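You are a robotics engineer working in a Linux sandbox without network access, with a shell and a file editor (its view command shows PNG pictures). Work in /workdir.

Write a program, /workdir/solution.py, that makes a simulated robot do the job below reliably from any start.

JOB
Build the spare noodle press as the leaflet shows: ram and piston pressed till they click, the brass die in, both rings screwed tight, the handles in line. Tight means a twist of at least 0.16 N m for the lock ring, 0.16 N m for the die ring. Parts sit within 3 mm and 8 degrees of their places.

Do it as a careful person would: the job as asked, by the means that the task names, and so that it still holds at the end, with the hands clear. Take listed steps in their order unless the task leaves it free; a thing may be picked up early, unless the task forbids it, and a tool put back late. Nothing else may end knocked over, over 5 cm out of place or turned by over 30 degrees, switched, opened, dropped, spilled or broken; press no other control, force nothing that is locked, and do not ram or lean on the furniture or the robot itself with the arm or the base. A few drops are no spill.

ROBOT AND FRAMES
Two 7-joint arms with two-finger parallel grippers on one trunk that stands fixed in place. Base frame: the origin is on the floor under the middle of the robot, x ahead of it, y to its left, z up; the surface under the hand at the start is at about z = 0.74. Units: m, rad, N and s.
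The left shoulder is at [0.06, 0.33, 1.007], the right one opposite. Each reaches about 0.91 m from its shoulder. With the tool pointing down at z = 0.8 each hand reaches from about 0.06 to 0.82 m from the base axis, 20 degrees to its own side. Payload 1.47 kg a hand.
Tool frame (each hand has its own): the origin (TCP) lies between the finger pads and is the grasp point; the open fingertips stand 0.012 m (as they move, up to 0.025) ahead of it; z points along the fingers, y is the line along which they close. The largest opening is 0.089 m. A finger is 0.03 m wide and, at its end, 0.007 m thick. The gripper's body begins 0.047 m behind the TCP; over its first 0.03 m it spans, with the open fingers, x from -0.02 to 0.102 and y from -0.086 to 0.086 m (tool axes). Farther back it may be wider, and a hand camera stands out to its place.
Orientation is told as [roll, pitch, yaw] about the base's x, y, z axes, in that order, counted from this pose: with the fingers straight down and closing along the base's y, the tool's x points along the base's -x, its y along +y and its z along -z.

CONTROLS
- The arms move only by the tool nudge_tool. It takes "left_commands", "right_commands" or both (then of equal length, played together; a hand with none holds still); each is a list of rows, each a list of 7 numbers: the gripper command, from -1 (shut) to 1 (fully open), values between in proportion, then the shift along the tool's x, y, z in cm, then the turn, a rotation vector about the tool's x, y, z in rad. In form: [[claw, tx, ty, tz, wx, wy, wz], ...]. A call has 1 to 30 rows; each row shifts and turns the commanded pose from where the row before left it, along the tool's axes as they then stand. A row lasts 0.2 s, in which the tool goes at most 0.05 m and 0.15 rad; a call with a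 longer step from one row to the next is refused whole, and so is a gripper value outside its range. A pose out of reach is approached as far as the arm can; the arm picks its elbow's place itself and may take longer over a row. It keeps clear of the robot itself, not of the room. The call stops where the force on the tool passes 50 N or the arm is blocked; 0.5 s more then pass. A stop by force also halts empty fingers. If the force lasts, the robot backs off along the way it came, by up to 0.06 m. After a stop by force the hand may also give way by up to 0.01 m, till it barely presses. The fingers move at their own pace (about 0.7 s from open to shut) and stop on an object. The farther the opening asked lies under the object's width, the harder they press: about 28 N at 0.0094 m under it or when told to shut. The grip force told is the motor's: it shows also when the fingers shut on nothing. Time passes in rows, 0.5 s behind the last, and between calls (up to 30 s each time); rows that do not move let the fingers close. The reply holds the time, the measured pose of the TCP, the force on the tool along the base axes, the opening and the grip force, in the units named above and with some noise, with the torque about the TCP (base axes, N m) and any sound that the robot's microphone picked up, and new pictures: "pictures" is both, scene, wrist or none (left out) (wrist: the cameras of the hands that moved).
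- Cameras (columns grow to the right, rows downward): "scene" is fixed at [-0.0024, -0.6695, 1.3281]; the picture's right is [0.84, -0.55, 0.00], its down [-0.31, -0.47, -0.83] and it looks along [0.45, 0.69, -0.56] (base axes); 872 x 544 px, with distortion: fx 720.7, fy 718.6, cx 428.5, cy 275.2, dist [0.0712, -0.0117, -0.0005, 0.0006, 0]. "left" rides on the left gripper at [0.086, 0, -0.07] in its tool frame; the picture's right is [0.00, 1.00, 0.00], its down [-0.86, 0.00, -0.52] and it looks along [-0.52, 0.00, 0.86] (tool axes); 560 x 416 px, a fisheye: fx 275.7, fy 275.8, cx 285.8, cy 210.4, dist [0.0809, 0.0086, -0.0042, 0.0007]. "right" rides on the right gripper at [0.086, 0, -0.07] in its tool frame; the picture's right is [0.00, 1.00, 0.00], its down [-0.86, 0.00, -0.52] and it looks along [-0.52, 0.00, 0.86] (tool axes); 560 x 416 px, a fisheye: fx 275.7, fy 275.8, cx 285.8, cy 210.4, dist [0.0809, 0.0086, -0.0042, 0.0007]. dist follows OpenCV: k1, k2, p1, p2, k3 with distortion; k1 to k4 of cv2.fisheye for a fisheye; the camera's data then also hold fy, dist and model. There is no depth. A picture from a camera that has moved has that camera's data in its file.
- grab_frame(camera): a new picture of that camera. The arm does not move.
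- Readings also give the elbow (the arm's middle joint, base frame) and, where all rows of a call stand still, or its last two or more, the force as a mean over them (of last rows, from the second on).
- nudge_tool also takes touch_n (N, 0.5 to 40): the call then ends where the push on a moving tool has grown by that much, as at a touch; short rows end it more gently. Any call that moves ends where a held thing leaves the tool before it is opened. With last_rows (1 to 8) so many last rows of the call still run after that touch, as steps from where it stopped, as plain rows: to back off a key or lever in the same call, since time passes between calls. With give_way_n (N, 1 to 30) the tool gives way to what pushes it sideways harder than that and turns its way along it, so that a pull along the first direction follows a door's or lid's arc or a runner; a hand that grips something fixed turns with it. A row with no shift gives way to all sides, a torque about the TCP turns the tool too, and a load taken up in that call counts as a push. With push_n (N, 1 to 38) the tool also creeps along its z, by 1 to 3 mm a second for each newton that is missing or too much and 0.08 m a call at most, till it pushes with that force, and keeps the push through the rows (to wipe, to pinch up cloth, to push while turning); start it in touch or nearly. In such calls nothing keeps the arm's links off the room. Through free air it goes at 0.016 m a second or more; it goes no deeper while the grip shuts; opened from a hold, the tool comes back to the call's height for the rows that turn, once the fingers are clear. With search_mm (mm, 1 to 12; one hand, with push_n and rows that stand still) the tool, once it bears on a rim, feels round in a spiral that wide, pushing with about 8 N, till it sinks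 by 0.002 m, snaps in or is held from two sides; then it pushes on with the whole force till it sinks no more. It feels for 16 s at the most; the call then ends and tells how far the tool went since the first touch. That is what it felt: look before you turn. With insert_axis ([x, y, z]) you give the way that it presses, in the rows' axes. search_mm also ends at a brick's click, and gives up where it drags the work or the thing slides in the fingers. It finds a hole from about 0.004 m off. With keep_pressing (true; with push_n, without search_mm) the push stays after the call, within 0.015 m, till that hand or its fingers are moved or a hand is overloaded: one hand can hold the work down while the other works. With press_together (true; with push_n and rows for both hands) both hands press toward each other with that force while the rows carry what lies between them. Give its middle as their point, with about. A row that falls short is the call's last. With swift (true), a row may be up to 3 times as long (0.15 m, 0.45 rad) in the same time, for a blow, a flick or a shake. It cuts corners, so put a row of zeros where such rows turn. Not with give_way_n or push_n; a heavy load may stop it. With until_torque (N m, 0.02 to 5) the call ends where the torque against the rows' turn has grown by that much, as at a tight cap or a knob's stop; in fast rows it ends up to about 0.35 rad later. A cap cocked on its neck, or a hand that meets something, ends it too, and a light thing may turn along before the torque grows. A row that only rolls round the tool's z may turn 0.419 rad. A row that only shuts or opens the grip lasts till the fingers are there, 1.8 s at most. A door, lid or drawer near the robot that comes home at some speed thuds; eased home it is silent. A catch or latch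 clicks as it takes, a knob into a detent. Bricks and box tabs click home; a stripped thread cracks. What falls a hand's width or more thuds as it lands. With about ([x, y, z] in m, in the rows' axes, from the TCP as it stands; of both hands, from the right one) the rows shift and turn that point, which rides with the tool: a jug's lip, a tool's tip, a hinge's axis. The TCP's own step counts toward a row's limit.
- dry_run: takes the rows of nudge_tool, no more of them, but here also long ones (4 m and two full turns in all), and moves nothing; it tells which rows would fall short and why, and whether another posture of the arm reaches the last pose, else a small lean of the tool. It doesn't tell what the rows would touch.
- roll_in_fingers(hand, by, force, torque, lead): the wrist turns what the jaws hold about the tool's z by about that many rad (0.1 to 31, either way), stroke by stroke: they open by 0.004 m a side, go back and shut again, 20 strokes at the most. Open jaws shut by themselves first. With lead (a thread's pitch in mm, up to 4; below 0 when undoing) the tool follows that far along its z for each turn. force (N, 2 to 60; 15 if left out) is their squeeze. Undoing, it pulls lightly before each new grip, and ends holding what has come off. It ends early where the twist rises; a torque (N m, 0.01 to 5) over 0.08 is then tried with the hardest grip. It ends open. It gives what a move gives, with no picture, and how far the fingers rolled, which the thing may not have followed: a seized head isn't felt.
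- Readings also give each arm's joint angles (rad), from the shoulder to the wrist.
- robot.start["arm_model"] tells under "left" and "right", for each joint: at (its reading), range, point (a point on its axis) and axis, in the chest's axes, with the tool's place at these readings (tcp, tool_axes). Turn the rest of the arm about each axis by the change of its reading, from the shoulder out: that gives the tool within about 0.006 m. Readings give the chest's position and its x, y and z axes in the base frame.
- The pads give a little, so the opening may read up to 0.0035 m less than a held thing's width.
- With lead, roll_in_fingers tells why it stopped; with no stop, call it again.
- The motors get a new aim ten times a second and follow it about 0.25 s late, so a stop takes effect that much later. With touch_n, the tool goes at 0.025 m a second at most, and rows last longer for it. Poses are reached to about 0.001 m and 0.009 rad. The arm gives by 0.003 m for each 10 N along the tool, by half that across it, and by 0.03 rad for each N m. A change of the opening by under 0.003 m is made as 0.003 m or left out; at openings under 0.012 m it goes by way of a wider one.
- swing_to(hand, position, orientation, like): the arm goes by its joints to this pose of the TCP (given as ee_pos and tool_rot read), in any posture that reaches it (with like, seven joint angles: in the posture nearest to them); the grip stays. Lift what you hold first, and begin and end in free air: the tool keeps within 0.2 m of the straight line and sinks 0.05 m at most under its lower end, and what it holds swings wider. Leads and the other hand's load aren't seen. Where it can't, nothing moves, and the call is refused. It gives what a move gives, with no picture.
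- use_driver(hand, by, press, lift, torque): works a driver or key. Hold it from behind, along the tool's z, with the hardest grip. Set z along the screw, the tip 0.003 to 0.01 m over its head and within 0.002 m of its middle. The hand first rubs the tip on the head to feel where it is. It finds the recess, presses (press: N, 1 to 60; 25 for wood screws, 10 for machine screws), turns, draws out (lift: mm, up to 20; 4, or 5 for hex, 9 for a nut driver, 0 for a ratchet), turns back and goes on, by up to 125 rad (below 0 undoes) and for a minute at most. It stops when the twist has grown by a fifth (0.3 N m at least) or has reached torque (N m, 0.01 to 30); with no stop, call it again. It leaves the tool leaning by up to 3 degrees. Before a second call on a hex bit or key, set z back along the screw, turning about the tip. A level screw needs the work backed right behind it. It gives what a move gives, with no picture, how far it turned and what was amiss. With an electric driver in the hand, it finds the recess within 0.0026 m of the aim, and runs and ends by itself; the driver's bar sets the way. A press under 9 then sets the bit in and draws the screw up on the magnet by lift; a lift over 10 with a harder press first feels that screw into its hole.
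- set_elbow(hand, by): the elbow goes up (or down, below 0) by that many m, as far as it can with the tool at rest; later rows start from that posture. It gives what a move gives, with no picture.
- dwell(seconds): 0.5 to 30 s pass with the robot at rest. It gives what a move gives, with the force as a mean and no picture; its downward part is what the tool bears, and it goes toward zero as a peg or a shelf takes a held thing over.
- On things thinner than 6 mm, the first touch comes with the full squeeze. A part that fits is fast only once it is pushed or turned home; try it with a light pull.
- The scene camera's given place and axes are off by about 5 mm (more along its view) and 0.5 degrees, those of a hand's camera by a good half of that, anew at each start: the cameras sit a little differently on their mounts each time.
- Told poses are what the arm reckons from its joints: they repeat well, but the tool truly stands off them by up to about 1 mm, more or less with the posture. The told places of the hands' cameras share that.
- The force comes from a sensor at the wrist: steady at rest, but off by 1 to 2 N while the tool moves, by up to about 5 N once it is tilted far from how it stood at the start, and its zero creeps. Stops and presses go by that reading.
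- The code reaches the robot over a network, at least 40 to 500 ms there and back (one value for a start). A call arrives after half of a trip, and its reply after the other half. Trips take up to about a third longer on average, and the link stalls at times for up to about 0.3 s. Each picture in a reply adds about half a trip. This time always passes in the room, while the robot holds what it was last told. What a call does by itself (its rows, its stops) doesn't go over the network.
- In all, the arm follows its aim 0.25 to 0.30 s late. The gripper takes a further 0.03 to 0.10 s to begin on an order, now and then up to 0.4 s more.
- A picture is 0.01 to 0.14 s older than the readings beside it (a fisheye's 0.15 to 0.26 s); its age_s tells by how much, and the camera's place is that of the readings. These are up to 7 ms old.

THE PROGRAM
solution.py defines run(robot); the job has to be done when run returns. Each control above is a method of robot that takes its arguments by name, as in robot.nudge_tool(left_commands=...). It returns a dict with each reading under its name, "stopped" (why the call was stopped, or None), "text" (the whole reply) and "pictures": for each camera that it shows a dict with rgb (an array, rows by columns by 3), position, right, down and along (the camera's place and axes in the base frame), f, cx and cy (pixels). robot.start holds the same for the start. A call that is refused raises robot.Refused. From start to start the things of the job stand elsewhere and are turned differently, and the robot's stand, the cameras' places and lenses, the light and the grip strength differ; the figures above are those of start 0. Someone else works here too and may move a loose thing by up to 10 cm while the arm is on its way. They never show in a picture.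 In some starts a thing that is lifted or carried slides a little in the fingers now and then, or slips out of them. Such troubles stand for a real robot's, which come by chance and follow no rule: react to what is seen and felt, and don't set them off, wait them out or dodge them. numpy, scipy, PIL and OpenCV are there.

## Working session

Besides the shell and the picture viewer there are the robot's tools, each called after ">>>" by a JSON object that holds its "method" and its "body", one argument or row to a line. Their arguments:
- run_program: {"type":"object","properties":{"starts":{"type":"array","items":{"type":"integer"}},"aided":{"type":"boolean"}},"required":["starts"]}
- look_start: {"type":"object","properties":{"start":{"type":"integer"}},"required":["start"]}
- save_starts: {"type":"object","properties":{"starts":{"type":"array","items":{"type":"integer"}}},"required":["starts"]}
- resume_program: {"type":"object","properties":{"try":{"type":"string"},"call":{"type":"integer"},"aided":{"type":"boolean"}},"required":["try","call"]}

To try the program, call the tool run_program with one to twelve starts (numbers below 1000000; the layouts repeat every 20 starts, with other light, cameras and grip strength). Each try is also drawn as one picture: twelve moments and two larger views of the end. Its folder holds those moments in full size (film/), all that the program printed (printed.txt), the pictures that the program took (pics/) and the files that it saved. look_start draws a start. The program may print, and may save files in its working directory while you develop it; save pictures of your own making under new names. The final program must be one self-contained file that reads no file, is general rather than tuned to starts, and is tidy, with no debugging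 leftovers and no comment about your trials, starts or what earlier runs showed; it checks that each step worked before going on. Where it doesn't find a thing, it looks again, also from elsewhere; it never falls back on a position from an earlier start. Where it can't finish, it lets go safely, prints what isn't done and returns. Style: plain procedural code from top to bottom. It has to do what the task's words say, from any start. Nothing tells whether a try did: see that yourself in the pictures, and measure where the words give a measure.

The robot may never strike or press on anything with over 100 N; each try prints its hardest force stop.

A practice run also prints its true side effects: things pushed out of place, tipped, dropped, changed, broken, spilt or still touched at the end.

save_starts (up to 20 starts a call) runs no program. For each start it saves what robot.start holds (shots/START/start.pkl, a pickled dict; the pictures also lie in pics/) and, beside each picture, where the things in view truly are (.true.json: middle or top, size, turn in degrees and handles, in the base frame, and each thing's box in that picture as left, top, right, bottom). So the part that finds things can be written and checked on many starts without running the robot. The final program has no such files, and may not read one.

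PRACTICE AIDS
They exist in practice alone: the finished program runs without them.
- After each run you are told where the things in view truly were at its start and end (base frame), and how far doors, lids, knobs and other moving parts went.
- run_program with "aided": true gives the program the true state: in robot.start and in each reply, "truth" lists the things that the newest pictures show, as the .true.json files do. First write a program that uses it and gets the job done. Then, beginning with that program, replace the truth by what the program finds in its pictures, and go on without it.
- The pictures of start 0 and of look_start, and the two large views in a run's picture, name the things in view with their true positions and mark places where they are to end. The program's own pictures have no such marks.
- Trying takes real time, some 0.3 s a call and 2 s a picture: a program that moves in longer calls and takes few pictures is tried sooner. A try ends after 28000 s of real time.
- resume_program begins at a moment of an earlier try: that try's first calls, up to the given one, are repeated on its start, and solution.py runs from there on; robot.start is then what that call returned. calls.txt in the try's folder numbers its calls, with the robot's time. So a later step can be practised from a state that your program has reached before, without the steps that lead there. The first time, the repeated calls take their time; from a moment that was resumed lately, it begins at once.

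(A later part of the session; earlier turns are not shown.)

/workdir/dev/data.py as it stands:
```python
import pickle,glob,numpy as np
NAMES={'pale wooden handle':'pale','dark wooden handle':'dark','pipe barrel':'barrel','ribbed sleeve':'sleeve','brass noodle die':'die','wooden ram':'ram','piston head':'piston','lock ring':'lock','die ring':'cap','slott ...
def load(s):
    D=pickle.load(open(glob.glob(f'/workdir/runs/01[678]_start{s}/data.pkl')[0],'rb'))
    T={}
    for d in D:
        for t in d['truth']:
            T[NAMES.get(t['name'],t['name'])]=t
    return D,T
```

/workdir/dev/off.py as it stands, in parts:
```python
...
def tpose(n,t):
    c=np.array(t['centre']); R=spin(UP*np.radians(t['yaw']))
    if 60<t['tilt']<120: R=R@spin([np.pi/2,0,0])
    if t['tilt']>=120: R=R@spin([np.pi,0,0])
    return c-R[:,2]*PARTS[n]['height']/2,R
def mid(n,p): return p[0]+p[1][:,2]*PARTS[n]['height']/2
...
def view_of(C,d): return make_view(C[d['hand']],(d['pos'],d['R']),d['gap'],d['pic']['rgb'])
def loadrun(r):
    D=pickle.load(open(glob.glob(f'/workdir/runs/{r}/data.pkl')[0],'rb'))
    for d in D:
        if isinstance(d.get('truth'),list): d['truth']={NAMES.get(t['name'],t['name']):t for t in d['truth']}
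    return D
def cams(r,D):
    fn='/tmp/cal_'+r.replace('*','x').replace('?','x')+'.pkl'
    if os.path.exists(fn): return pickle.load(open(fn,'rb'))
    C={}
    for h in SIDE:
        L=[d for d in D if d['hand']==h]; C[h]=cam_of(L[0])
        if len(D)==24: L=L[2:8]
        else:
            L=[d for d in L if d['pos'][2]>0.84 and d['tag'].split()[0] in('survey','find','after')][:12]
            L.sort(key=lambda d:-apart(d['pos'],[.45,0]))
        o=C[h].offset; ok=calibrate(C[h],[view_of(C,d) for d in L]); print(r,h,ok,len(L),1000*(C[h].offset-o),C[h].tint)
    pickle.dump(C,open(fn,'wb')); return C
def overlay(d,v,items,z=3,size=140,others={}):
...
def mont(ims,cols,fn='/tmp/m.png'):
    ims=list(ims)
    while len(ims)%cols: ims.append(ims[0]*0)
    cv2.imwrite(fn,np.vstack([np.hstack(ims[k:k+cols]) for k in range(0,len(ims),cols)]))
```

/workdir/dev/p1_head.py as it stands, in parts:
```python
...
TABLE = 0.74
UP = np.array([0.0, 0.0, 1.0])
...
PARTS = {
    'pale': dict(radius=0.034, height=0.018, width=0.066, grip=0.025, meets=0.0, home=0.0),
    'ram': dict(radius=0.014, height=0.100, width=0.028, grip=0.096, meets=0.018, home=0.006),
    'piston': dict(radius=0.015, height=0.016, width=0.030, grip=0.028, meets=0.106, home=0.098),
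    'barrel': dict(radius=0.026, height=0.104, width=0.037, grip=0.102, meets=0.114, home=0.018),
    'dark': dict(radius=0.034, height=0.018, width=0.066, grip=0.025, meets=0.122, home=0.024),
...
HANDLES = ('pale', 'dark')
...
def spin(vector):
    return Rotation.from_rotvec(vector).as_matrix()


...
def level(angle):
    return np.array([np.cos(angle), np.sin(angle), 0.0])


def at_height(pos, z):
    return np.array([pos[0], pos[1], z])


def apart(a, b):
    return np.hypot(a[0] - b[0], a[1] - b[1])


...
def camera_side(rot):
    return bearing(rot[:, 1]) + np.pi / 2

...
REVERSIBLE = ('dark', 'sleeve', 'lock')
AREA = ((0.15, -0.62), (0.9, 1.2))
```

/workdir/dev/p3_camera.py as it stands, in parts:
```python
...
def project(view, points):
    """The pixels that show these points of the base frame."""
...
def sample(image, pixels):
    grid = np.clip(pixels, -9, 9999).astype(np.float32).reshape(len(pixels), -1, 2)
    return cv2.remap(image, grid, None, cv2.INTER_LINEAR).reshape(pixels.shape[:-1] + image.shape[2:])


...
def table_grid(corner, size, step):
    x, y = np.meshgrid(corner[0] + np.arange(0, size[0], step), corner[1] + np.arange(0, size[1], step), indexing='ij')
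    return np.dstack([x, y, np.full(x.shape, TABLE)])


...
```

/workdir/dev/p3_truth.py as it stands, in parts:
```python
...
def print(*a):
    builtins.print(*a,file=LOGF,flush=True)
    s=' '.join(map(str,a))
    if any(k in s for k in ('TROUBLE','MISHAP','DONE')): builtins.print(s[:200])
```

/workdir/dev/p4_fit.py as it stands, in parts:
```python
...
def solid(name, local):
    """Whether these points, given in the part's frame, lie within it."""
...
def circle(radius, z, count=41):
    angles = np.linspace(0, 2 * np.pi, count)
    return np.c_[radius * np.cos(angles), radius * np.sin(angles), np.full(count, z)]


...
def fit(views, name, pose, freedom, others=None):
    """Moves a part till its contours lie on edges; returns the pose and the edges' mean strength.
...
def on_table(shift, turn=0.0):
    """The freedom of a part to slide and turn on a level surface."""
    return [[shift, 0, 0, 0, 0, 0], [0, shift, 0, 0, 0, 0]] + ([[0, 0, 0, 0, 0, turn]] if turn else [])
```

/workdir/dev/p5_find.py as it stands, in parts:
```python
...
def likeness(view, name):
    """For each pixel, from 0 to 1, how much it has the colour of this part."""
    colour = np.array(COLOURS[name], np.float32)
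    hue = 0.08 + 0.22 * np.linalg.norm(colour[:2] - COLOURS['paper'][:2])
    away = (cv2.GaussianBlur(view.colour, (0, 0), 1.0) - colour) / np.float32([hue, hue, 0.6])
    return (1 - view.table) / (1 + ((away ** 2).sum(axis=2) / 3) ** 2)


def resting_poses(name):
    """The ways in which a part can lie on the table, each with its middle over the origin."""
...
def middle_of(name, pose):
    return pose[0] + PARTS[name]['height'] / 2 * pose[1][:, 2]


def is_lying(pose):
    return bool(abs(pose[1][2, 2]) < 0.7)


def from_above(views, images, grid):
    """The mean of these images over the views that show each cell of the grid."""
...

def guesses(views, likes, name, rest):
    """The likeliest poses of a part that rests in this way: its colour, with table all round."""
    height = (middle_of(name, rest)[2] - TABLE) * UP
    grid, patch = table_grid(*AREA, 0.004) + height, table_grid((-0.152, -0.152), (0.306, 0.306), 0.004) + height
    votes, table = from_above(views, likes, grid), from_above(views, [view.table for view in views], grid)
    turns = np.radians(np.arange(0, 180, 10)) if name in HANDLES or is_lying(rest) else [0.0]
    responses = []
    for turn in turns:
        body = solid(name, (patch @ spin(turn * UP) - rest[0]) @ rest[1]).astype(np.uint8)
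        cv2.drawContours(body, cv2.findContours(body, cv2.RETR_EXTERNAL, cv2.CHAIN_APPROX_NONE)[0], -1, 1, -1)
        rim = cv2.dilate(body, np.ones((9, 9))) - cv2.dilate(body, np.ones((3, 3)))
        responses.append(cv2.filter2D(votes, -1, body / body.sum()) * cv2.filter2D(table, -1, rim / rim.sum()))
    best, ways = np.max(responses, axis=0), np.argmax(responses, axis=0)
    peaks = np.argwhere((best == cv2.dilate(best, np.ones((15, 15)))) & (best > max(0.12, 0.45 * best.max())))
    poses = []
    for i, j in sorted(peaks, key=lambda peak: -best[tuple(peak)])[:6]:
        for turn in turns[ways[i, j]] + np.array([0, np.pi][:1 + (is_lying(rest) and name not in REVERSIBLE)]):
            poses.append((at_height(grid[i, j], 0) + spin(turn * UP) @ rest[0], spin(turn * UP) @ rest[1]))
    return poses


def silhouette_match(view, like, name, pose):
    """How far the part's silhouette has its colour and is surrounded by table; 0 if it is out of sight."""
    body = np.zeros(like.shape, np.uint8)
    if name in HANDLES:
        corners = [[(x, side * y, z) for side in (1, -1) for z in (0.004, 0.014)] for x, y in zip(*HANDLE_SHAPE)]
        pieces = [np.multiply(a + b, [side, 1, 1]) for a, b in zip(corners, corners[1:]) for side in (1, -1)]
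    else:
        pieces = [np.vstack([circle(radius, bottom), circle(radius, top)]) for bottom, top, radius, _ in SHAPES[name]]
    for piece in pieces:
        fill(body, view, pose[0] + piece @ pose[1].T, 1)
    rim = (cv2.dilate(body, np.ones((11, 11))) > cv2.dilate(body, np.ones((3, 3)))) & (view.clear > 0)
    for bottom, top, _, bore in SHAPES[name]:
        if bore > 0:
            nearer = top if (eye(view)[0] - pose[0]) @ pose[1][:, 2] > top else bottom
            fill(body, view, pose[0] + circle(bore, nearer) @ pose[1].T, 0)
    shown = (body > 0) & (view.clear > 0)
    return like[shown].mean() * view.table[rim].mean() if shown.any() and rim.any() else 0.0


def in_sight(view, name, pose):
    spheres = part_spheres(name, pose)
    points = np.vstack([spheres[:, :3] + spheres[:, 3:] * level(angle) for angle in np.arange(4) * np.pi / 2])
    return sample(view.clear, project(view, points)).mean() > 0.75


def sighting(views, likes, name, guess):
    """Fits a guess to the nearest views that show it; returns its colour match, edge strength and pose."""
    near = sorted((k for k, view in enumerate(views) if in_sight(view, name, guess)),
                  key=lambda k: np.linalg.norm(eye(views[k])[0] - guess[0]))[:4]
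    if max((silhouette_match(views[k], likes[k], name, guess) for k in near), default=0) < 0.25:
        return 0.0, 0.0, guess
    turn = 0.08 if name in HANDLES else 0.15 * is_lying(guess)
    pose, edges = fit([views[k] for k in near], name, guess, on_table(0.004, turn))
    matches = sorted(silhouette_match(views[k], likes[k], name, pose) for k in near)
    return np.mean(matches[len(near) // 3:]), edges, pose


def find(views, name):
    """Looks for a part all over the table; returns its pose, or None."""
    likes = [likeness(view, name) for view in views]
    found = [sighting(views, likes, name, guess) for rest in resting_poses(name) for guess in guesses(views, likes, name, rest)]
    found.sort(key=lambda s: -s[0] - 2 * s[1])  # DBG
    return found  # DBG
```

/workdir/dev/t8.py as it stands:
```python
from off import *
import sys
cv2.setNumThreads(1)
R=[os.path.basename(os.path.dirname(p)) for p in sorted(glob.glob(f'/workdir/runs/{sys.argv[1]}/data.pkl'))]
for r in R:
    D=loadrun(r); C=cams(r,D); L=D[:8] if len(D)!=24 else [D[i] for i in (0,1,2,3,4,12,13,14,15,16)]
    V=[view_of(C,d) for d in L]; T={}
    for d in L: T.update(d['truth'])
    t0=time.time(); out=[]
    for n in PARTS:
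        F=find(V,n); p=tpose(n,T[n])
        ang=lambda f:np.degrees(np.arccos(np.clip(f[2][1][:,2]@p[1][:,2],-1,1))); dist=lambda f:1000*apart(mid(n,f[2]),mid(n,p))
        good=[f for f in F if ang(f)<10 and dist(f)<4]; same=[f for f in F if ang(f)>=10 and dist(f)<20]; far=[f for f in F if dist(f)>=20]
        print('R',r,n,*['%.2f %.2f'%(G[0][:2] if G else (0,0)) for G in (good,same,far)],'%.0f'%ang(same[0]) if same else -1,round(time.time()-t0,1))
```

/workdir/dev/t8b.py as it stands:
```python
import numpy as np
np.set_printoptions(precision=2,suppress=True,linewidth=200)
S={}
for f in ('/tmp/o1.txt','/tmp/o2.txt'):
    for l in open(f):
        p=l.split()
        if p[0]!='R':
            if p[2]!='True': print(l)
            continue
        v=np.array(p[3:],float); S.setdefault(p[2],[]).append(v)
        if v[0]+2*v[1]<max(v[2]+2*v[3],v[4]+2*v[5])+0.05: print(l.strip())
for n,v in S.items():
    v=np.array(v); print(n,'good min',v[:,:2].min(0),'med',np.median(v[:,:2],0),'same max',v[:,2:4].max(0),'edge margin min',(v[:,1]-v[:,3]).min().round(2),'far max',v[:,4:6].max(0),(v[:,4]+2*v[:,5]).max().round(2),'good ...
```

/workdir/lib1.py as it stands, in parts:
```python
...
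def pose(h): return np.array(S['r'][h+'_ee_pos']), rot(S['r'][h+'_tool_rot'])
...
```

```bash
cd /workdir/dev && grep True /tmp/o2.txt | head -6; sed -i 's/if len(D)==24: L=L\[2:8\]/if len(D)==24: L=L[:8]/' off.py; rm /tmp/cal_01[678]*; export OMP_NUM_THREADS=1 OPENBLAS_NUM_THREADS=1; (python t8.py '01[67]_*' > /tmp/o2.txt &  python t8.py '018_*' > /tmp/o3.txt; wait); cat /tmp/o3.txt >> /tmp/o2.txt; grep True /tmp/o2.txt | head -6; python t8b.py | cut -c1-170 | tail -40
```

```text
016_start20 left True 6 [ -0.28 -29.53  -2.09] [-0.14 -0.18  4.54]
016_start20 right True 6 [ 0.13 -0.3  -5.37] [-0.13 -0.21  4.27]
016_start23 left True 6 [ -2.71 -16.13   3.08] [-0.21 -0.21  4.07]
016_start23 right True 6 [-3.86  2.19  4.65] [-0.17 -0.26  4.1 ]
017_start21 left True 6 [-7.11 31.16  2.17] [-0.21 -0.19  4.22]
017_start21 right True 6 [-0.35 -1.43  0.72] [-0.22 -0.18  4.07]
016_start20 left True 8 [ 4.86  0.49 -1.53] [-0.14 -0.18  4.52]
016_start20 right True 8 [ 0.07  0.1  -5.47] [-0.13 -0.21  4.3 ]
016_start23 left True 8 [-0.76  1.34  2.78] [-0.21 -0.21  4.05]
016_start23 right True 8 [-3.38  1.34  3.87] [-0.17 -0.26  4.12]
017_start21 left True 8 [-0.75  0.79  2.36] [-0.21 -0.19  4.23]
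017_start21 right True 8 [-0.4   1.7   0.86] [-0.22 -0.18  4.05]
R 020_start45 die 0.00 0.00 0.83 0.58 0.30 0.33 180 8.0
R 020_start45 cap 0.00 0.00 0.77 0.56 0.00 0.00 180 8.7
R 020_start46 ram 0.69 0.51 0.67 0.53 0.43 0.36 180 2.5
R 020_start47 ram 0.86 0.53 0.85 0.55 0.43 0.39 179 1.8
R 020_start49 barrel 0.00 0.00 0.00 0.00 0.51 0.28 -1 5.2
R 020_start50 ram 0.72 0.52 0.71 0.52 0.36 0.35 180 2.5
R 020_start50 barrel 0.00 0.00 0.38 0.25 0.43 0.45 94 4.9
R 021_start46 ram 0.69 0.51 0.68 0.53 0.42 0.36 180 2.7
R 021_start52 ram 0.92 0.53 0.92 0.56 0.38 0.43 179 2.0
R 021_start58 sleeve 0.00 0.00 0.34 0.46 0.41 0.33 90 5.0
R 017_start26 pale 0.79 0.65 0.79 0.63 0.00 0.00 180 0.6
R 017_start26 ram 0.72 0.57 0.73 0.56 0.45 0.40 179 2.3
R 017_start27 ram 0.91 0.53 0.90 0.55 0.52 0.40 180 2.0
R 018_start31 ram 0.75 0.53 0.73 0.53 0.45 0.41 180 2.1
R 018_start32 ram 0.92 0.56 0.91 0.57 0.37 0.43 180 2.7
R 018_start32 barrel 0.00 0.00 0.65 0.25 0.39 0.46 94 4.7
R 018_start35 ram 0.71 0.59 0.74 0.57 0.46 0.37 180 2.6
pale good min [0.66 0.57] med [0.84 0.64] same max [0.92 0.69] edge margin min 0.02 far max [0.5  0.34] 1.16 good sum min 1.82 0.8
ram good min [0.69 0.51] med [0.85 0.56] same max [0.92 0.57] edge margin min -0.03 far max [0.52 0.44] 1.34 good sum min 1.71 2.2
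piston good min [0.47 0.47] med [0.61 0.53] same max [0.69 0.48] edge margin min 0.08 far max [0.52 0.53] 1.41 good sum min 1.49 3.4
barrel good min [0. 0.] med [0.74 0.52] same max [0.66 0.46] edge margin min -0.25 far max [0.61 0.46] 1.43 good sum min 0.0 4.9
dark good min [0.67 0.58] med [0.82 0.61] same max [0. 0.] edge margin min 0.58 far max [0.39 0.51] 1.39 good sum min 1.84 5.3
sleeve good min [0. 0.] med [0.81 0.68] same max [0.64 0.51] edge margin min -0.46 far max [0.6  0.39] 1.3 good sum min 0.0 6.2
lock good min [0.6  0.69] med [0.73 0.73] same max [0.42 0.6 ] edge margin min 0.14 far max [0. 0.] 0.0 good sum min 1.98 6.7
die good min [0. 0.] med [0.85 0.68] same max [0.86 0.59] edge margin min -0.58 far max [0.37 0.45] 1.24 good sum min 0.0 7.4
cap good min [0. 0.] med [0.8  0.71] same max [0.82 0.58] edge margin min -0.56 far max [0. 0.] 0.0 good sum min 0.0 8.1
```

```bash
cd /workdir/dev && grep start45 /tmp/o1.txt | head -3; cat > t9.py <<'E'
from off import *
ims=[]
for r,n in (('020_start45','die'),('020_start49','barrel'),('020_start50','barrel'),('021_start58','sleeve'),('018_start32','barrel')):
    D=loadrun(r); C=cams(r,D); L=D[:8] if len(D)!=24 else [D[i] for i in (0,1,2,3,4,12,13,14,15,16)]; V=[view_of(C,d) for d in L]; T={}
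    for d in L: T.update(d['truth'])
    p=tpose(n,T[n]); likes=[likeness(v,n) for v in V]
    G=guesses(V,likes,n,resting_poses(n)[0]); g=min(G,key=lambda g:apart(g[0],p[0])); s=sighting(V,likes,n,g)
    print(r,n,p[0],[round(1000*apart(g[0],p[0])) for g in G],s[:2],1000*(s[2][0]-p[0]),'from truth',sighting(V,likes,n,p)[:2])
    near=sorted((k for k,v in enumerate(V) if in_sight(v,n,p)),key=lambda k:np.linalg.norm(eye(V[k])[0]-p[0]))[:4]
    for k in (near+near+near)[:4]: ims.append(overlay(L[k],V[k],[(n,p,(0,0,255)),(n,s[2],(255,255,0))],z=2.2,size=120))
mont(ims,4)
E
python t9.py
```

```text
R 020_start45 pale 0.74 0.61 0.74 0.57 0.39 0.21 180 1.0
R 020_start45 ram 0.86 0.54 0.83 0.48 0.42 0.36 179 2.5
R 020_start45 piston 0.57 0.52 0.56 0.38 0.29 0.37 180 3.5
020_start45 die [ 0.67 -0.11  0.74] [6] (np.float32(0.8134859), np.float32(0.66670644)) [2.51 3.19 0.5 ] from truth (np.float32(0.81760246), np.float32(0.6697452))
020_start49 barrel [ 0.34 -0.14  0.74] [256, 21, 192, 626, 553, 351] (np.float32(0.3652497), np.float32(0.290735)) [-4.21 14.17  0.  ] from truth (np.float32(0.7805172), np.float32(0.5812177))
020_start50 barrel [ 0.29 -0.14  0.74] [19, 116, 85, 604, 721, 711] (np.float32(0.2730363), np.float32(0.27632657)) [-1.44 14.59  0.  ] from truth (np.float32(0.5966371), np.float32(0.5181134))
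021_start58 sleeve [ 0.36 -0.2   0.74] [216, 161, 408, 302, 625, 676] (0.0, 0.0) [ -19. -160.    0.] from truth (np.float32(0.60274655), np.float32(0.64356697))
018_start32 barrel [ 0.68 -0.46  0.74] [44, 298, 351, 444, 241] (np.float32(0.48202518), np.float32(0.23273748)) [-20.88  26.12   0.  ] from truth (np.float32(0.74139744), np.float32(0.51094466))
```

View /tmp/m.png

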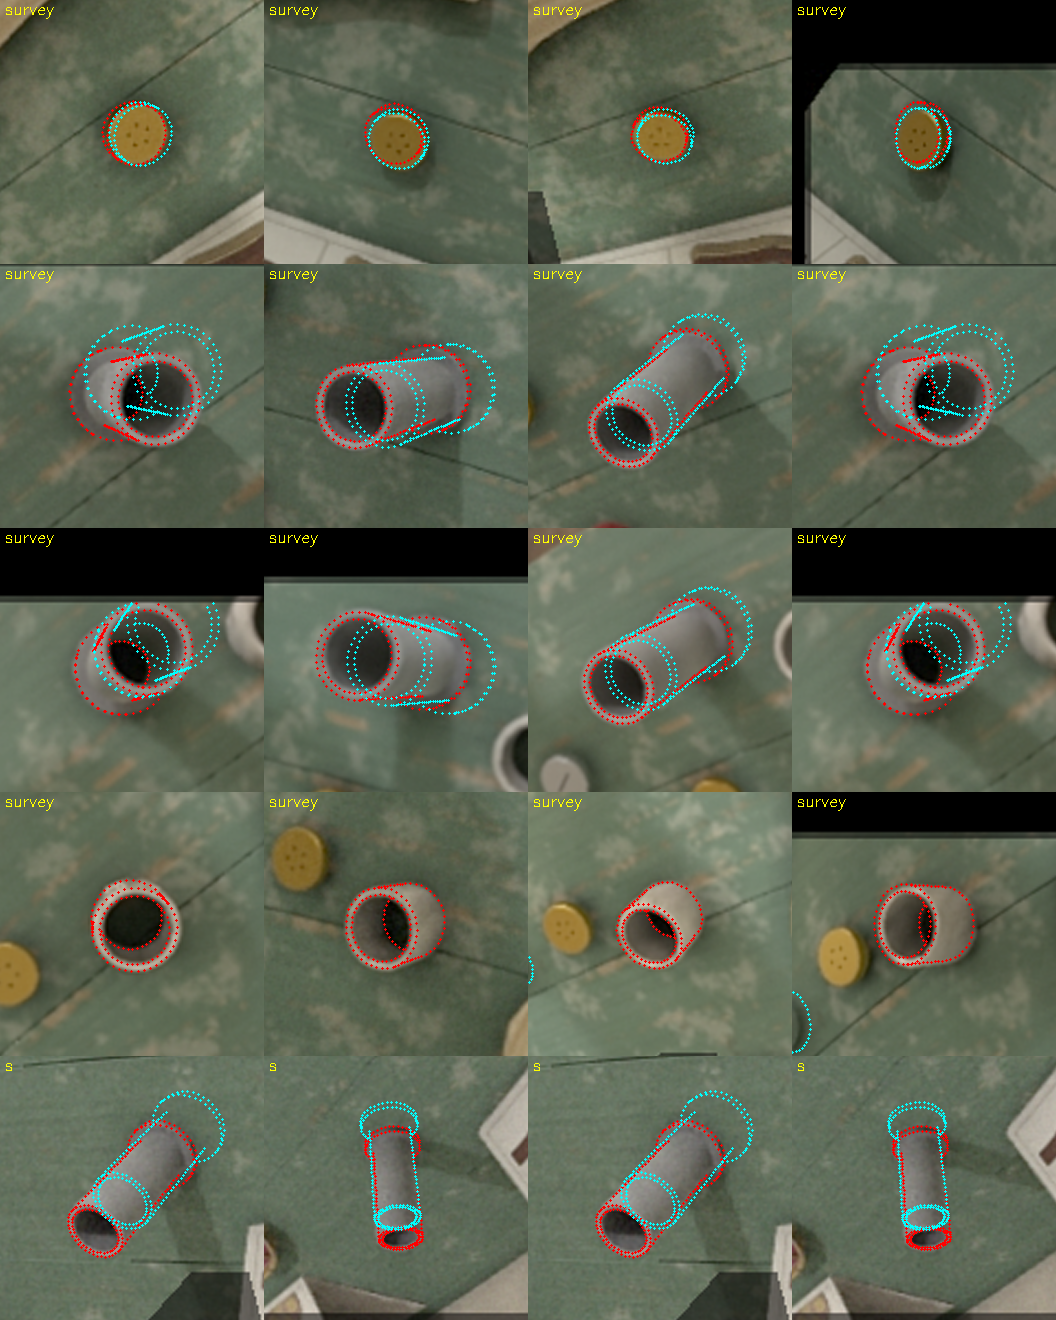

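```bash
cd /workdir/dev && python - <<'E'
s=open('p5_find.py').read()
a=s.index('def guesses'); b=s.index('def silhouette_match')
s=s[:a]+'''def guesses(views, likes, name, rest):
    """The likeliest poses of a part that rests in this way: its colour in its sections, and table all round."""
    top = 2 * (middle_of(name, rest)[2] - TABLE)
    heights = top * np.array([0.5] if is_lying(rest) or name in HANDLES else [0.05, 0.5, 0.95] if top > 0.03 else [0.7])
    reach = 0.14 if name in HANDLES else 0.072
    grid, patch = table_grid(*AREA, 0.004), table_grid([-reach - 0.0015] * 2, [2 * reach + 0.0035] * 2, 0.001)
    votes = [from_above(views, likes, grid + z * UP) for z in heights]
    table = from_above(views, [view.table for view in views], grid + top / 2 * UP)
    turns = np.radians(np.arange(0, 180, 12)) if name in HANDLES or is_lying(rest) else [0.0]
    responses = []
    for turn in turns:
        sections = [solid(name, (patch @ spin(turn * UP) + z * UP - rest[0]) @ rest[1]) for z in heights]
        sections = [cv2.resize(np.float32(s), None, fx=0.25, fy=0.25, interpolation=cv2.INTER_AREA) for s in sections]
        body = cv2.morphologyEx(np.uint8(sum(sections) > 0.2), cv2.MORPH_CLOSE, np.ones((11, 11)))
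        rim = cv2.dilate(body, np.ones((9, 9))) - cv2.dilate(body, np.ones((3, 3)))
        inside = np.mean([cv2.filter2D(vote, -1, s / s.sum()) for vote, s in zip(votes, sections)], axis=0)
        responses.append(inside * np.minimum(cv2.filter2D(table, -1, rim / rim.sum()), 0.7))
    best, ways = np.max(responses, axis=0), np.argmax(responses, axis=0)
    peaks = np.argwhere((best == cv2.dilate(best, np.ones((15, 15)))) & (best > max(0.1, 0.45 * best.max())))
    poses = []
    for i, j in sorted(peaks, key=lambda peak: -best[tuple(peak)])[:8]:
        for turn in turns[ways[i, j]] + np.array([0, np.pi][:1 + (is_lying(rest) and name not in REVERSIBLE)]):
            poses.append((at_height(grid[i, j], 0) + spin(turn * UP) @ rest[0], spin(turn * UP) @ rest[1]))
    return poses


'''+s[b:]
s=s.replace('''def sighting(''','''def spigot_match(view, like, pose):
    """How much more of the ram's colour there is at its spigot than beyond its foot."""
    spigot, beyond = (sample(like, project(view, pose[0] + circle(0.002, z) @ pose[1].T)).mean() for z in (0.098, -0.006))
    return spigot - beyond


def sighting(''')
s=s.replace('''    return np.mean(matches[len(near) // 3:]), edges, pose
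''','''    if name == 'ram' and is_lying(pose):
        edges += 0.2 * np.mean([spigot_match(views[k], likes[k], pose) for k in near])
    return np.mean(matches[len(near) // 3:]), edges, pose
''')
open('p5_find.py','w').write(s)
E
cat > t8all.sh <<'E'
export OMP_NUM_THREADS=1 OPENBLAS_NUM_THREADS=1; (python t8.py '02[01]_*' > /tmp/o1.txt &  python t8.py '01[678]_*' > /tmp/o2.txt; wait); python t8b.py | cut -c1-170 | tail -30
E
sh t8all.sh
```

```text
R 020_start45 die 0.00 0.00 0.79 0.57 0.30 0.37 180 9.2
R 020_start45 cap 0.00 0.00 0.77 0.56 0.00 0.00 180 10.0
R 020_start46 ram 0.68 0.52 0.66 0.54 0.46 0.51 179 3.1
R 020_start47 ram 0.87 0.54 0.84 0.56 0.42 0.44 180 2.1
R 020_start50 ram 0.72 0.52 0.71 0.57 0.38 0.43 180 2.1
R 021_start46 ram 0.69 0.53 0.68 0.54 0.46 0.50 179 3.0
R 021_start52 ram 0.92 0.55 0.92 0.59 0.41 0.47 179 2.3
R 021_start60 pale 0.87 0.67 0.87 0.65 0.36 0.26 180 0.7
R 017_start27 ram 0.91 0.54 0.90 0.57 0.53 0.54 180 2.6
R 018_start32 ram 0.92 0.58 0.92 0.59 0.43 0.55 179 2.7
pale good min [0.65 0.57] med [0.84 0.64] same max [0.92 0.69] edge margin min 0.02 far max [0.56 0.37] 1.2 good sum min 1.83 0.8
ram good min [0.68 0.52] med [0.86 0.69] same max [0.92 0.59] edge margin min -0.05 far max [0.53 0.57] 1.61 good sum min 1.72 2.5
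piston good min [0.47 0.47] med [0.61 0.53] same max [0.69 0.48] edge margin min 0.08 far max [0.46 0.58] 1.41 good sum min 1.49 4.1
barrel good min [0.6  0.47] med [0.76 0.52] same max [0.66 0.46] edge margin min 0.1 far max [0.6  0.48] 1.43 good sum min 1.57 6.3
dark good min [0.67 0.58] med [0.82 0.61] same max [0. 0.] edge margin min 0.58 far max [0.38 0.47] 1.31 good sum min 1.84 6.8
sleeve good min [0.61 0.59] med [0.81 0.68] same max [0.7  0.51] edge margin min 0.14 far max [0.6  0.45] 1.35 good sum min 1.89 8.1
lock good min [0.6  0.69] med [0.73 0.73] same max [0.42 0.59] edge margin min 0.15 far max [0. 0.] 0.0 good sum min 1.98 8.6
die good min [0. 0.] med [0.85 0.68] same max [0.86 0.59] edge margin min -0.57 far max [0.37 0.46] 1.28 good sum min 0.0 9.5
cap good min [0. 0.] med [0.8  0.71] same max [0.82 0.58] edge margin min -0.56 far max [0. 0.] 0.0 good sum min 0.0 10.3
```

```bash
cd /workdir/dev && cat > t9.py <<'E'
from off import *
ims=[]
for r,n in (('020_start46','ram'),('020_start47','ram'),('020_start50','ram'),('021_start52','ram')):
    D=loadrun(r); C=cams(r,D); L=D[:8]; V=[view_of(C,d) for d in L]; T={}
    for d in L: T.update(d['truth'])
    p=tpose(n,T[n]); likes=[likeness(v,n) for v in V]
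    s=find(V,n)[0]
    near=sorted((k for k,v in enumerate(V) if in_sight(v,n,p)),key=lambda k:np.linalg.norm(eye(V[k])[0]-p[0]))[:4]
    print([round(float(spigot_match(V[k],likes[k],s[2])),2) for k in near])
    for k in (near+near+near)[:4]: ims.append(overlay(L[k],V[k],[(n,s[2],(255,255,0))],z=3,size=120))
mont(ims,4)
E
python t9.py
```

```text
[-0.57, 0.28, 0.15, 0.43]
[0.04, 0.05, 0.04, 0.03]
[0.37, 0.5, -0.23, 0.36]
[0.11, 0.34, 0.1, 0.03]
```

View /tmp/m.png

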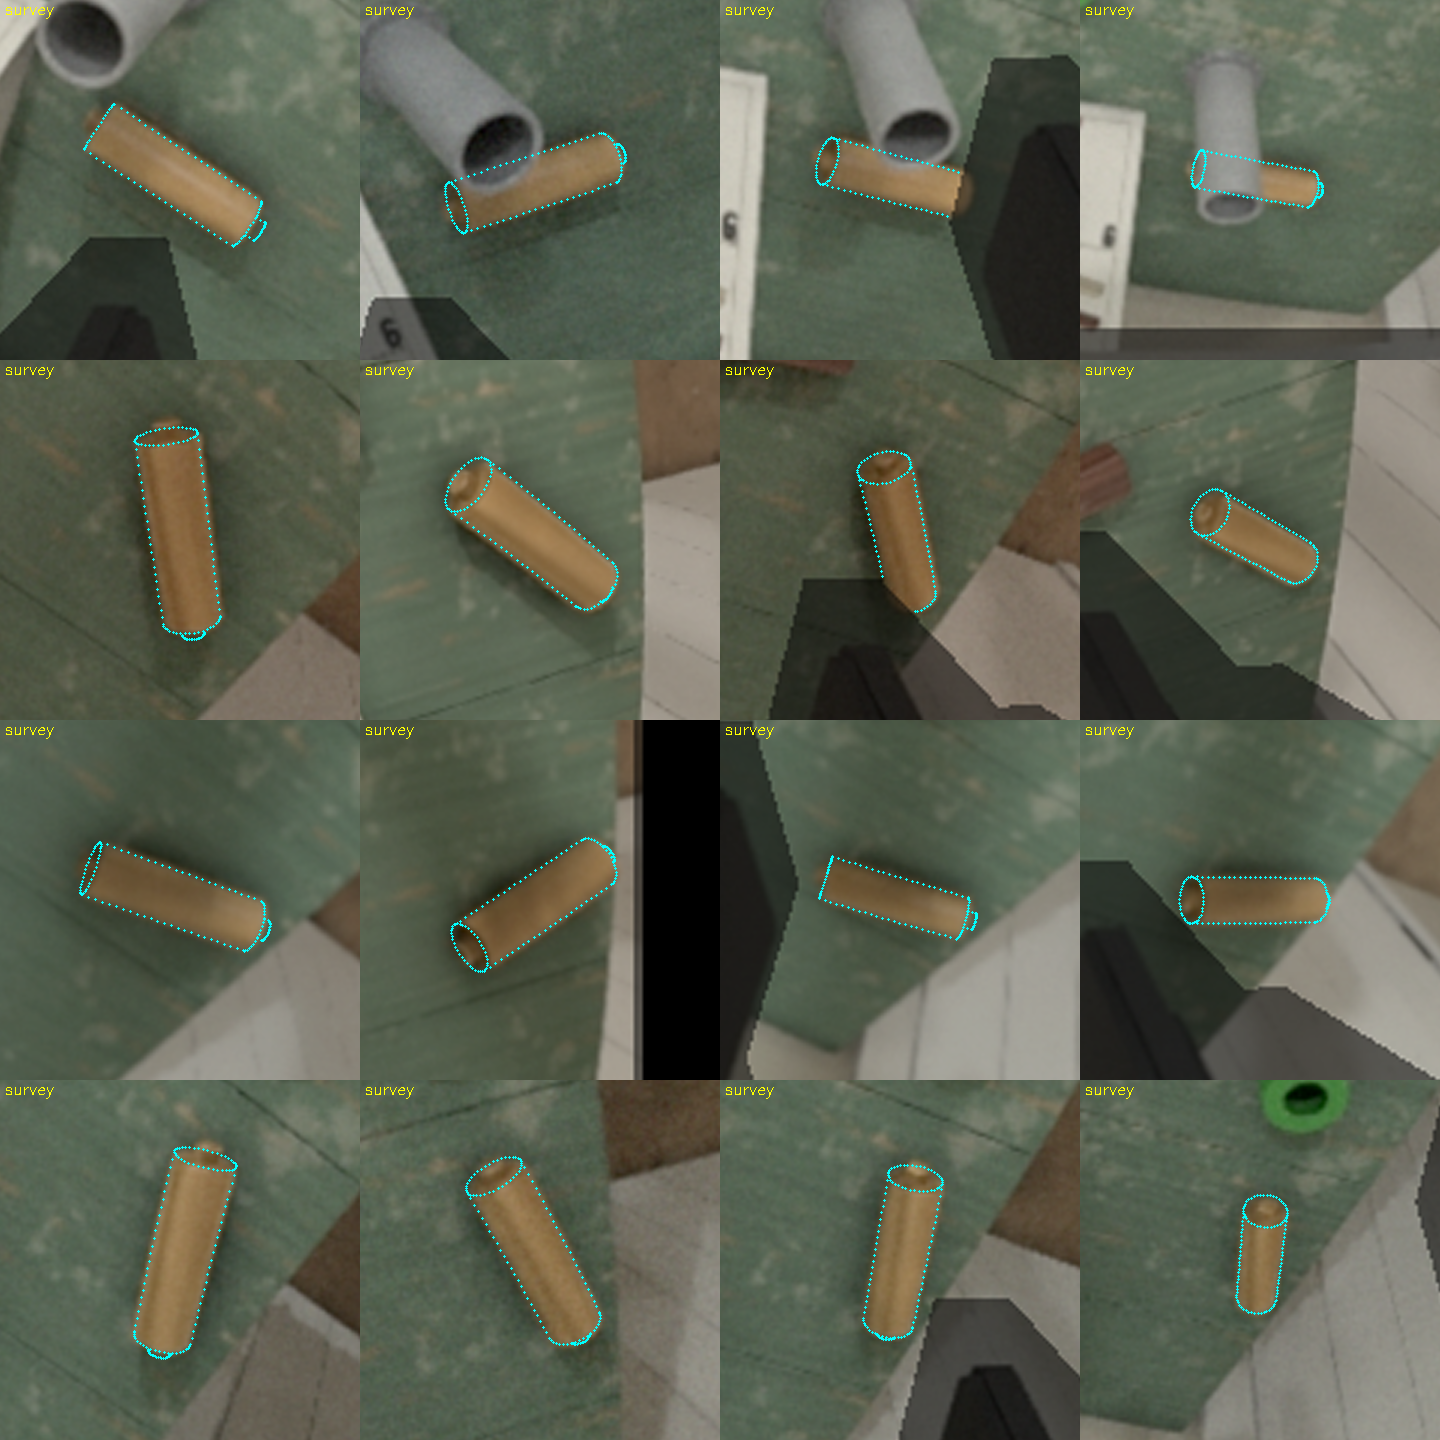

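```bash
cd /workdir/runs && for n in ram piston barrel dark sleeve lock die cap; do echo -n "$n: "; grep -h "lower $n foot" 02*/log.txt | awk '{printf "%s ", $4}' | cut -c1-330; echo; done; grep -h "press foot" 020_start42/log.txt 021_start5[1-4]/log.txt | cut -c1-230; grep -h rolled 020_start42/log.txt | cut -c1-420; grep -A8 "plan dark" 021_start45/log.txt | head -8 | cut -c1-250
```

```text
ram: 0.0172 0.0149 0.0070 0.0070 0.0074 0.0074 0.0071 0.0071 0.0067 0.0067 0.0072 0.0072 0.0148 0.0071 0.0071 0.0073 0.0073 0.0077 0.0077 0.0073 0.0073 0.0157 0.0153 0.0149 0.0073 0.0073 0.0151 0.0148 0.0150 0.0152 0.0077 0.0077 0.0156 0.0150 0.0073 0.0073 0.0070 0.0070 0.0069 0.0069 0.0151 0.0075 0.0075 

piston: 0.1053 0.1050 0.1058 0.1057 0.1062 0.1062 0.1052 0.1049 0.1053 0.1051 0.1053 0.1051 0.1060 0.1056 0.1058 0.1050 0.1055 0.1048 0.1046 0.1044 0.1051 0.1048 0.1049 0.1051 0.1055 0.1053 0.1056 0.1055 0.1060 0.1057 0.1054 0.1053 0.1079 0.1074 0.1050 0.1050 

barrel: 0.0181 0.0181 0.0176 0.0176 0.0185 0.0185 0.0179 0.0179 0.0175 0.0175 0.0184 0.0184 0.0178 0.0178 0.0184 0.0184 0.0181 0.0181 0.0183 0.0183 0.0177 0.0177 0.0179 0.0179 0.0179 0.0179 0.0182 0.0182 0.0186 0.0186 0.0184 0.0184 0.0229 0.0229 0.0177 0.0177 

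dark: 0.0516 0.0519 0.0519 0.0518 0.0524 0.0521 0.0520 0.0516 0.0520 0.0536 0.0522 0.0513 0.0512 0.0524 0.0516 0.0516 0.0518 

sleeve: 0.0419 0.0419 0.0417 0.0417 0.0416 0.0424 0.0425 0.0420 0.0420 0.0419 0.0419 0.0421 0.0421 0.0420 0.0423 0.0423 0.0425 0.0425 0.0421 0.0421 0.0417 0.0417 0.0416 0.0416 0.1210 0.0421 0.0421 0.0419 0.0419 

lock: 0.1205 0.0858 0.0858 0.1216 0.0863 0.0863 0.1206 0.1207 0.1208 0.1207 0.0858 0.0858 0.0857 0.0857 0.0859 0.0859 0.0859 0.0860 0.0866 0.0866 0.0862 0.0862 0.1208 0.0856 0.0856 0.1213 0.1213 0.1211 0.1211 0.1213 0.0863 0.0863 0.0858 0.0858 

die: 0.1179 0.1177 0.1181 0.1181 0.1184 0.1187 0.1184 0.1184 0.1183 0.1183 0.1177 0.1177 0.1186 0.1189 0.1180 0.1181 0.1180 0.1183 0.1173 0.1174 0.1168 0.1168 0.1177 0.1177 0.1178 0.1178 0.1186 0.1185 

cap: 0.1181 0.1181 0.1295 0.1293 0.1180 0.1180 0.1292 0.1187 0.1187 0.1176 0.1176 0.1287 0.1299 0.1181 0.1181 0.1177 0.1177 0.1294 0.1292 0.1185 0.1185 0.1171 0.1171 0.1187 0.1187 0.1206 0.1202 

   press foot 0.0048 t 97.1 r [0.4616, 0.0838, 0.8463] F [-3.9, -4.7, 19.4] T [-0.31, 0.13, -0.03] gap 0.0284 28.0 q7 -1.721  heard: snap
   press foot 0.0975 t 133.7 l [0.4629, 0.0813, 0.8656] F [-6.4, 4.2, 19.2] T [0.12, 0.16, 0.02] gap 0.0297 27.7 q7 1.388  heard: snap
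   press foot 0.0024 t 203.8 r [0.5228, -0.04, 0.8433] F [-4.3, -2.5, 17.5] T [-0.22, 0.23, -0.02] gap 0.0285 28.1 q7 -2.047  heard: snap
   press foot 0.0943 t 241.8 l [0.5241, -0.0424, 0.8628] F [-4.3, 4.5, 17.0] T [0.2, 0.05, 0.1] gap 0.0296 27.6 q7 0.864  heard: snap
   press foot 0.0050 t 142.1 r [0.4414, 0.0007, 0.8478] F [-3.9, -4.2, 20.6] T [-0.12, 0.19, -0.01] gap 0.0281 24.1 q7 -1.801  heard: snap
   press foot 0.0963 t 173.9 r [0.4409, 0.0011, 0.8645] F [-5.0, -4.9, 18.6] T [-0.09, 0.14, 0.06] gap 0.0293 24.0 q7 0.019  heard: snap
   press foot 0.0054 t 118.7 r [0.5056, -0.0034, 0.8469] F [-7.3, -5.5, 20.7] T [-0.14, 0.23, 0.01] gap 0.0281 28.2 q7 -1.948  heard: snap
   press foot 0.0978 t 158.5 r [0.5065, -0.0016, 0.8656] F [-4.9, -4.9, 19.5] T [-0.22, 0.12, 0.01] gap 0.0295 27.8 q7 0.571  heard: snap
   press foot 0.0057 t 133.9 r [0.3846, -0.0595, 0.8481] F [-5.0, -3.6, 19.8] T [-0.19, 0.17, -0.01] gap 0.0285 28.8 q7 -1.925  heard: snap
   press foot 0.0976 t 170.5 l [0.3839, -0.0597, 0.8665] F [-2.9, 8.1, 21.0] T [0.18, 0.18, -0.04] gap 0.0296 27.8 q7 1.312  heard: snap
   rolled t 380.8 r [0.4634, 0.0808, 0.845] F [0.0, 0.0, 0.2] T [-0.01, 0.01, 0.0] gap 0.0723 0.1 q7 1.841 the twist at the wrist rose to the torque asked for fingers rolled: 19.303 | strokes: 8 | stopped: the twist at the wrist rose to the torque asked for
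   holder t 380.8 l [0.3554, 0.1098, 0.772] F [-1.1, -1.0, -1.0] T [0.0, -0.11, -0.18] gap 0.03 27.9 q7 -1.093 the twist at the wrist rose to the torque asked for fingers rolled: 19.303 | strokes: 8 | stopped: the twist at the wrist rose to the torque asked for
   rolled t 539.5 r [0.4626, 0.0826, 0.8813] F [0.0, 0.1, 0.3] T [-0.01, 0.03, -0.01] gap 0.0709 0.0 q7 0.709 the twist at the wrist rose to the torque asked for fingers rolled: 12.549 | strokes: 6 | stopped: the twist at the wrist rose to the torque asked for
   holder t 539.5 l [0.3538, 0.1103, 0.7721] F [-0.2, -0.3, -0.6] T [-0.11, -0.04, 0.02] gap 0.0297 27.5 q7 -1.1 the twist at the wrist rose to the torque asked for fingers rolled: 12.549 | strokes: 6 | stopped: the twist at the wrist rose to the torque asked for
plan dark left merit -0.033 room -0.002 stretch 0.407 twist -0.43 lean 0.00
   TROUBLE descent t 225.0 l [0.3566, 0.0513, 0.7698] F [-0.2, 0.5, 2.3] T [-0.02, 0.01, 0.03] gap 0.0888 0.3 q7 -0.452 stopped in row 10 (left hand): the force on the tool changed by as muc 
TROUBLE dark the fingers met something over the dark 225.0 left [0.3566 0.0513 0.7698]  stopped in row 10 (left hand): the force on the tool changed by as much as was a 0.3
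survey ['pale', 'barrel', 'dark', 'sleeve', 'die', 'ram', 'piston', 'lock', 'cap', 'slot', 'pink mesh rack', 'leaflet']
TROUBLE   now [('dark', [0.357, 0.052, 0.749], 0)]
plan dark left merit -0.033 room -0.002 stretch 0.407 twist -0.43 lean 0.00
   TROUBLE descent t 284.6 l [0.3566, 0.0516, 0.7698] F [-0.5, -0.3, 2.4] T [0.04, -0.02, 0.0] gap 0.0892 0.1 q7 -0.304 stopped in row 10 (left hand): the force on the tool changed by as muc 
TROUBLE dark the fingers met something over the dark 284.6 left [0.3566 0.0516 0.7698]  stopped in row 10 (left hand): the force on the tool changed by as much as was a 0.1
```

```bash
cd /workdir/dev && cat >> p4_fit.py <<'E'


def in_fingers(rot, scale=1.0):
    """The freedom of a held part to slide and turn between the pads of a tool that is turned so."""
    shifts, turns = rot * [0.001, 0.0005, 0.0015], rot * [0.01, 0.03, 0.01]
    return scale * np.block([[shifts.T, np.zeros((3, 3))], [np.zeros((3, 3)), turns.T]])
E
cat > t10.py <<'E'
from off import *
import sys
R=[os.path.basename(os.path.dirname(p)) for p in sorted(glob.glob('/workdir/runs/02[01]_*/data.pkl'))]
S={}
TGT={'ram':'pale','piston':'ram','barrel':'piston','dark':'barrel','sleeve':'barrel','lock':'barrel','die':'barrel','cap':'die'}
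def totool(v,p): return v.tool[1].T@(p[0]-v.tool[0]),v.tool[1].T@p[1]
def tobase(v,p): return v.tool[0]+v.tool[1]@p[0],v.tool[1]@p[1]
for r in R:
    D=loadrun(r); C=cams(r,D); G={}
    for i,d in enumerate(D):
        k,*n=d['tag'].split()
        if k not in('gripped','both') or n[0] not in d['truth'] or n[0] in('ram','pale'): continue
        n=n[0]; v=view_of(C,d); p=tpose(n,d['truth'][n])
        if k=='gripped':
            p=(at_height(p[0],TABLE),p[1]); q,s=fit([v],n,p,on_table(.002,.03*(n in HANDLES))); q2,s2=fit([v],n,q,in_fingers(v.tool[1]))
            G[n]=(totool(v,q),totool(v,q2)); continue
        t=TGT[n]
        if t not in d['truth']: continue
        a=tobase(v,G[n][0]); b,s=fit([v],n,a,in_fingers(v.tool[1])); g2=tobase(v,G[n][1])
        c=mid(n,a)+mid(n,b)-mid(n,g2)
        tp=tpose(t,d['truth'][t]); oth={m:tpose(m,x) for m,x in d['truth'].items() if m in PARTS and m!=t}; oth[n]=b
        tq,st=fit([v],t,tp,on_table(.003),oth)
        side=camera_side(d['R']); A=np.array([level(side),level(side+np.pi/2),UP]); et=at_height(tq[0]-tp[0],0)
        e=[1000*A@(m-mid(n,p)-et) for m in (mid(n,a),mid(n,b),c)]
        tilt=np.degrees(np.arccos(min(1,b[1][2,2])))
        S.setdefault(n,[]).append(np.r_[e[0],e[1],e[2],tilt-d['truth'][n]['tilt'],s])
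        if np.linalg.norm(e[0])>1.8: print(r,n,e[0],e[1],e[2],round(tilt,1),d['truth'][n]['tilt'])
for k in S:
    a=np.array(S[k]); print(k,len(a),'mean',a.mean(0),'\n      rms',np.sqrt((a**2).mean(0)),a[:,-1].min())
E
time python t10.py
```

```text
021_start46 dark [-1.71  0.5  -0.8 ] [-0.71  0.35  0.3 ] [-1.32  0.31 -0.42] 1.1 0
021_start51 barrel [-1.62 -0.84  0.1 ] [-1.6  -0.53  0.28] [-1.97 -0.54 -0.07] 0.5 0
021_start58 barrel [-1.8  -0.23 -0.  ] [-1.63 -0.08  0.43] [-2.08 -0.19 -0.14] 0.5 0
021_start59 dark [-0.79 -0.02  2.2 ] [-0.19 -0.1   0.44] [-0.9  -0.08 -0.37] 1.3 0
piston 18 mean [-0.38  0.05  0.07 -1.09  0.04 -0.68 -0.81  0.04 -0.18  0.59  0.6 ] 
      rms [0.71 0.55 0.35 1.3  0.55 0.85 1.12 0.55 0.54 0.65 0.61] 0.4362238347530365
barrel 18 mean [-0.14  0.14 -0.03 -0.04  0.1   0.41 -0.38  0.12 -0.03  0.37  0.53] 
      rms [0.79 0.53 0.29 0.77 0.46 0.59 0.83 0.48 0.36 0.4  0.53] 0.49248605966567993
dark 17 mean [-0.7   0.27  0.05  0.11  0.26  0.7  -0.72  0.26 -0.19  0.83  0.58] 
      rms [0.9  0.61 0.62 0.55 0.53 0.87 0.89 0.6  0.48 0.9  0.58] 0.506431519985199
sleeve 15 mean [-0.33  0.05 -0.14 -0.37  0.04  0.01 -0.4   0.06 -0.09  1.56  0.51] 
      rms [0.66 0.45 0.38 0.61 0.42 0.43 0.74 0.47 0.47 1.57 0.51] 0.4266093969345093
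lock 15 mean [-0.17 -0.04  0.01 -0.76 -0.03  0.07 -0.53 -0.01  0.11  1.61  0.65] 
      rms [0.48 0.49 0.36 0.88 0.44 0.48 0.72 0.45 0.46 1.65 0.65] 0.5897338390350342
die 14 mean [ 0.04  0.05 -0.11 -1.27  0.08 -0.84 -0.73  0.07 -0.3   0.75  0.73] 
      rms [0.36 0.52 0.38 1.36 0.49 0.94 0.93 0.51 0.57 0.99 0.73] 0.6451976299285889
cap 13 mean [-0.24  0.02 -0.08 -0.69  0.02 -0.18 -0.36  0.02  0.07  0.83  0.69] 
      rms [0.66 0.39 0.4  0.85 0.41 0.55 0.68 0.4  0.48 0.93 0.69] 0.589195728302002
real	0m11.264s
user	0m19.367s
sys	0m0.816s
```

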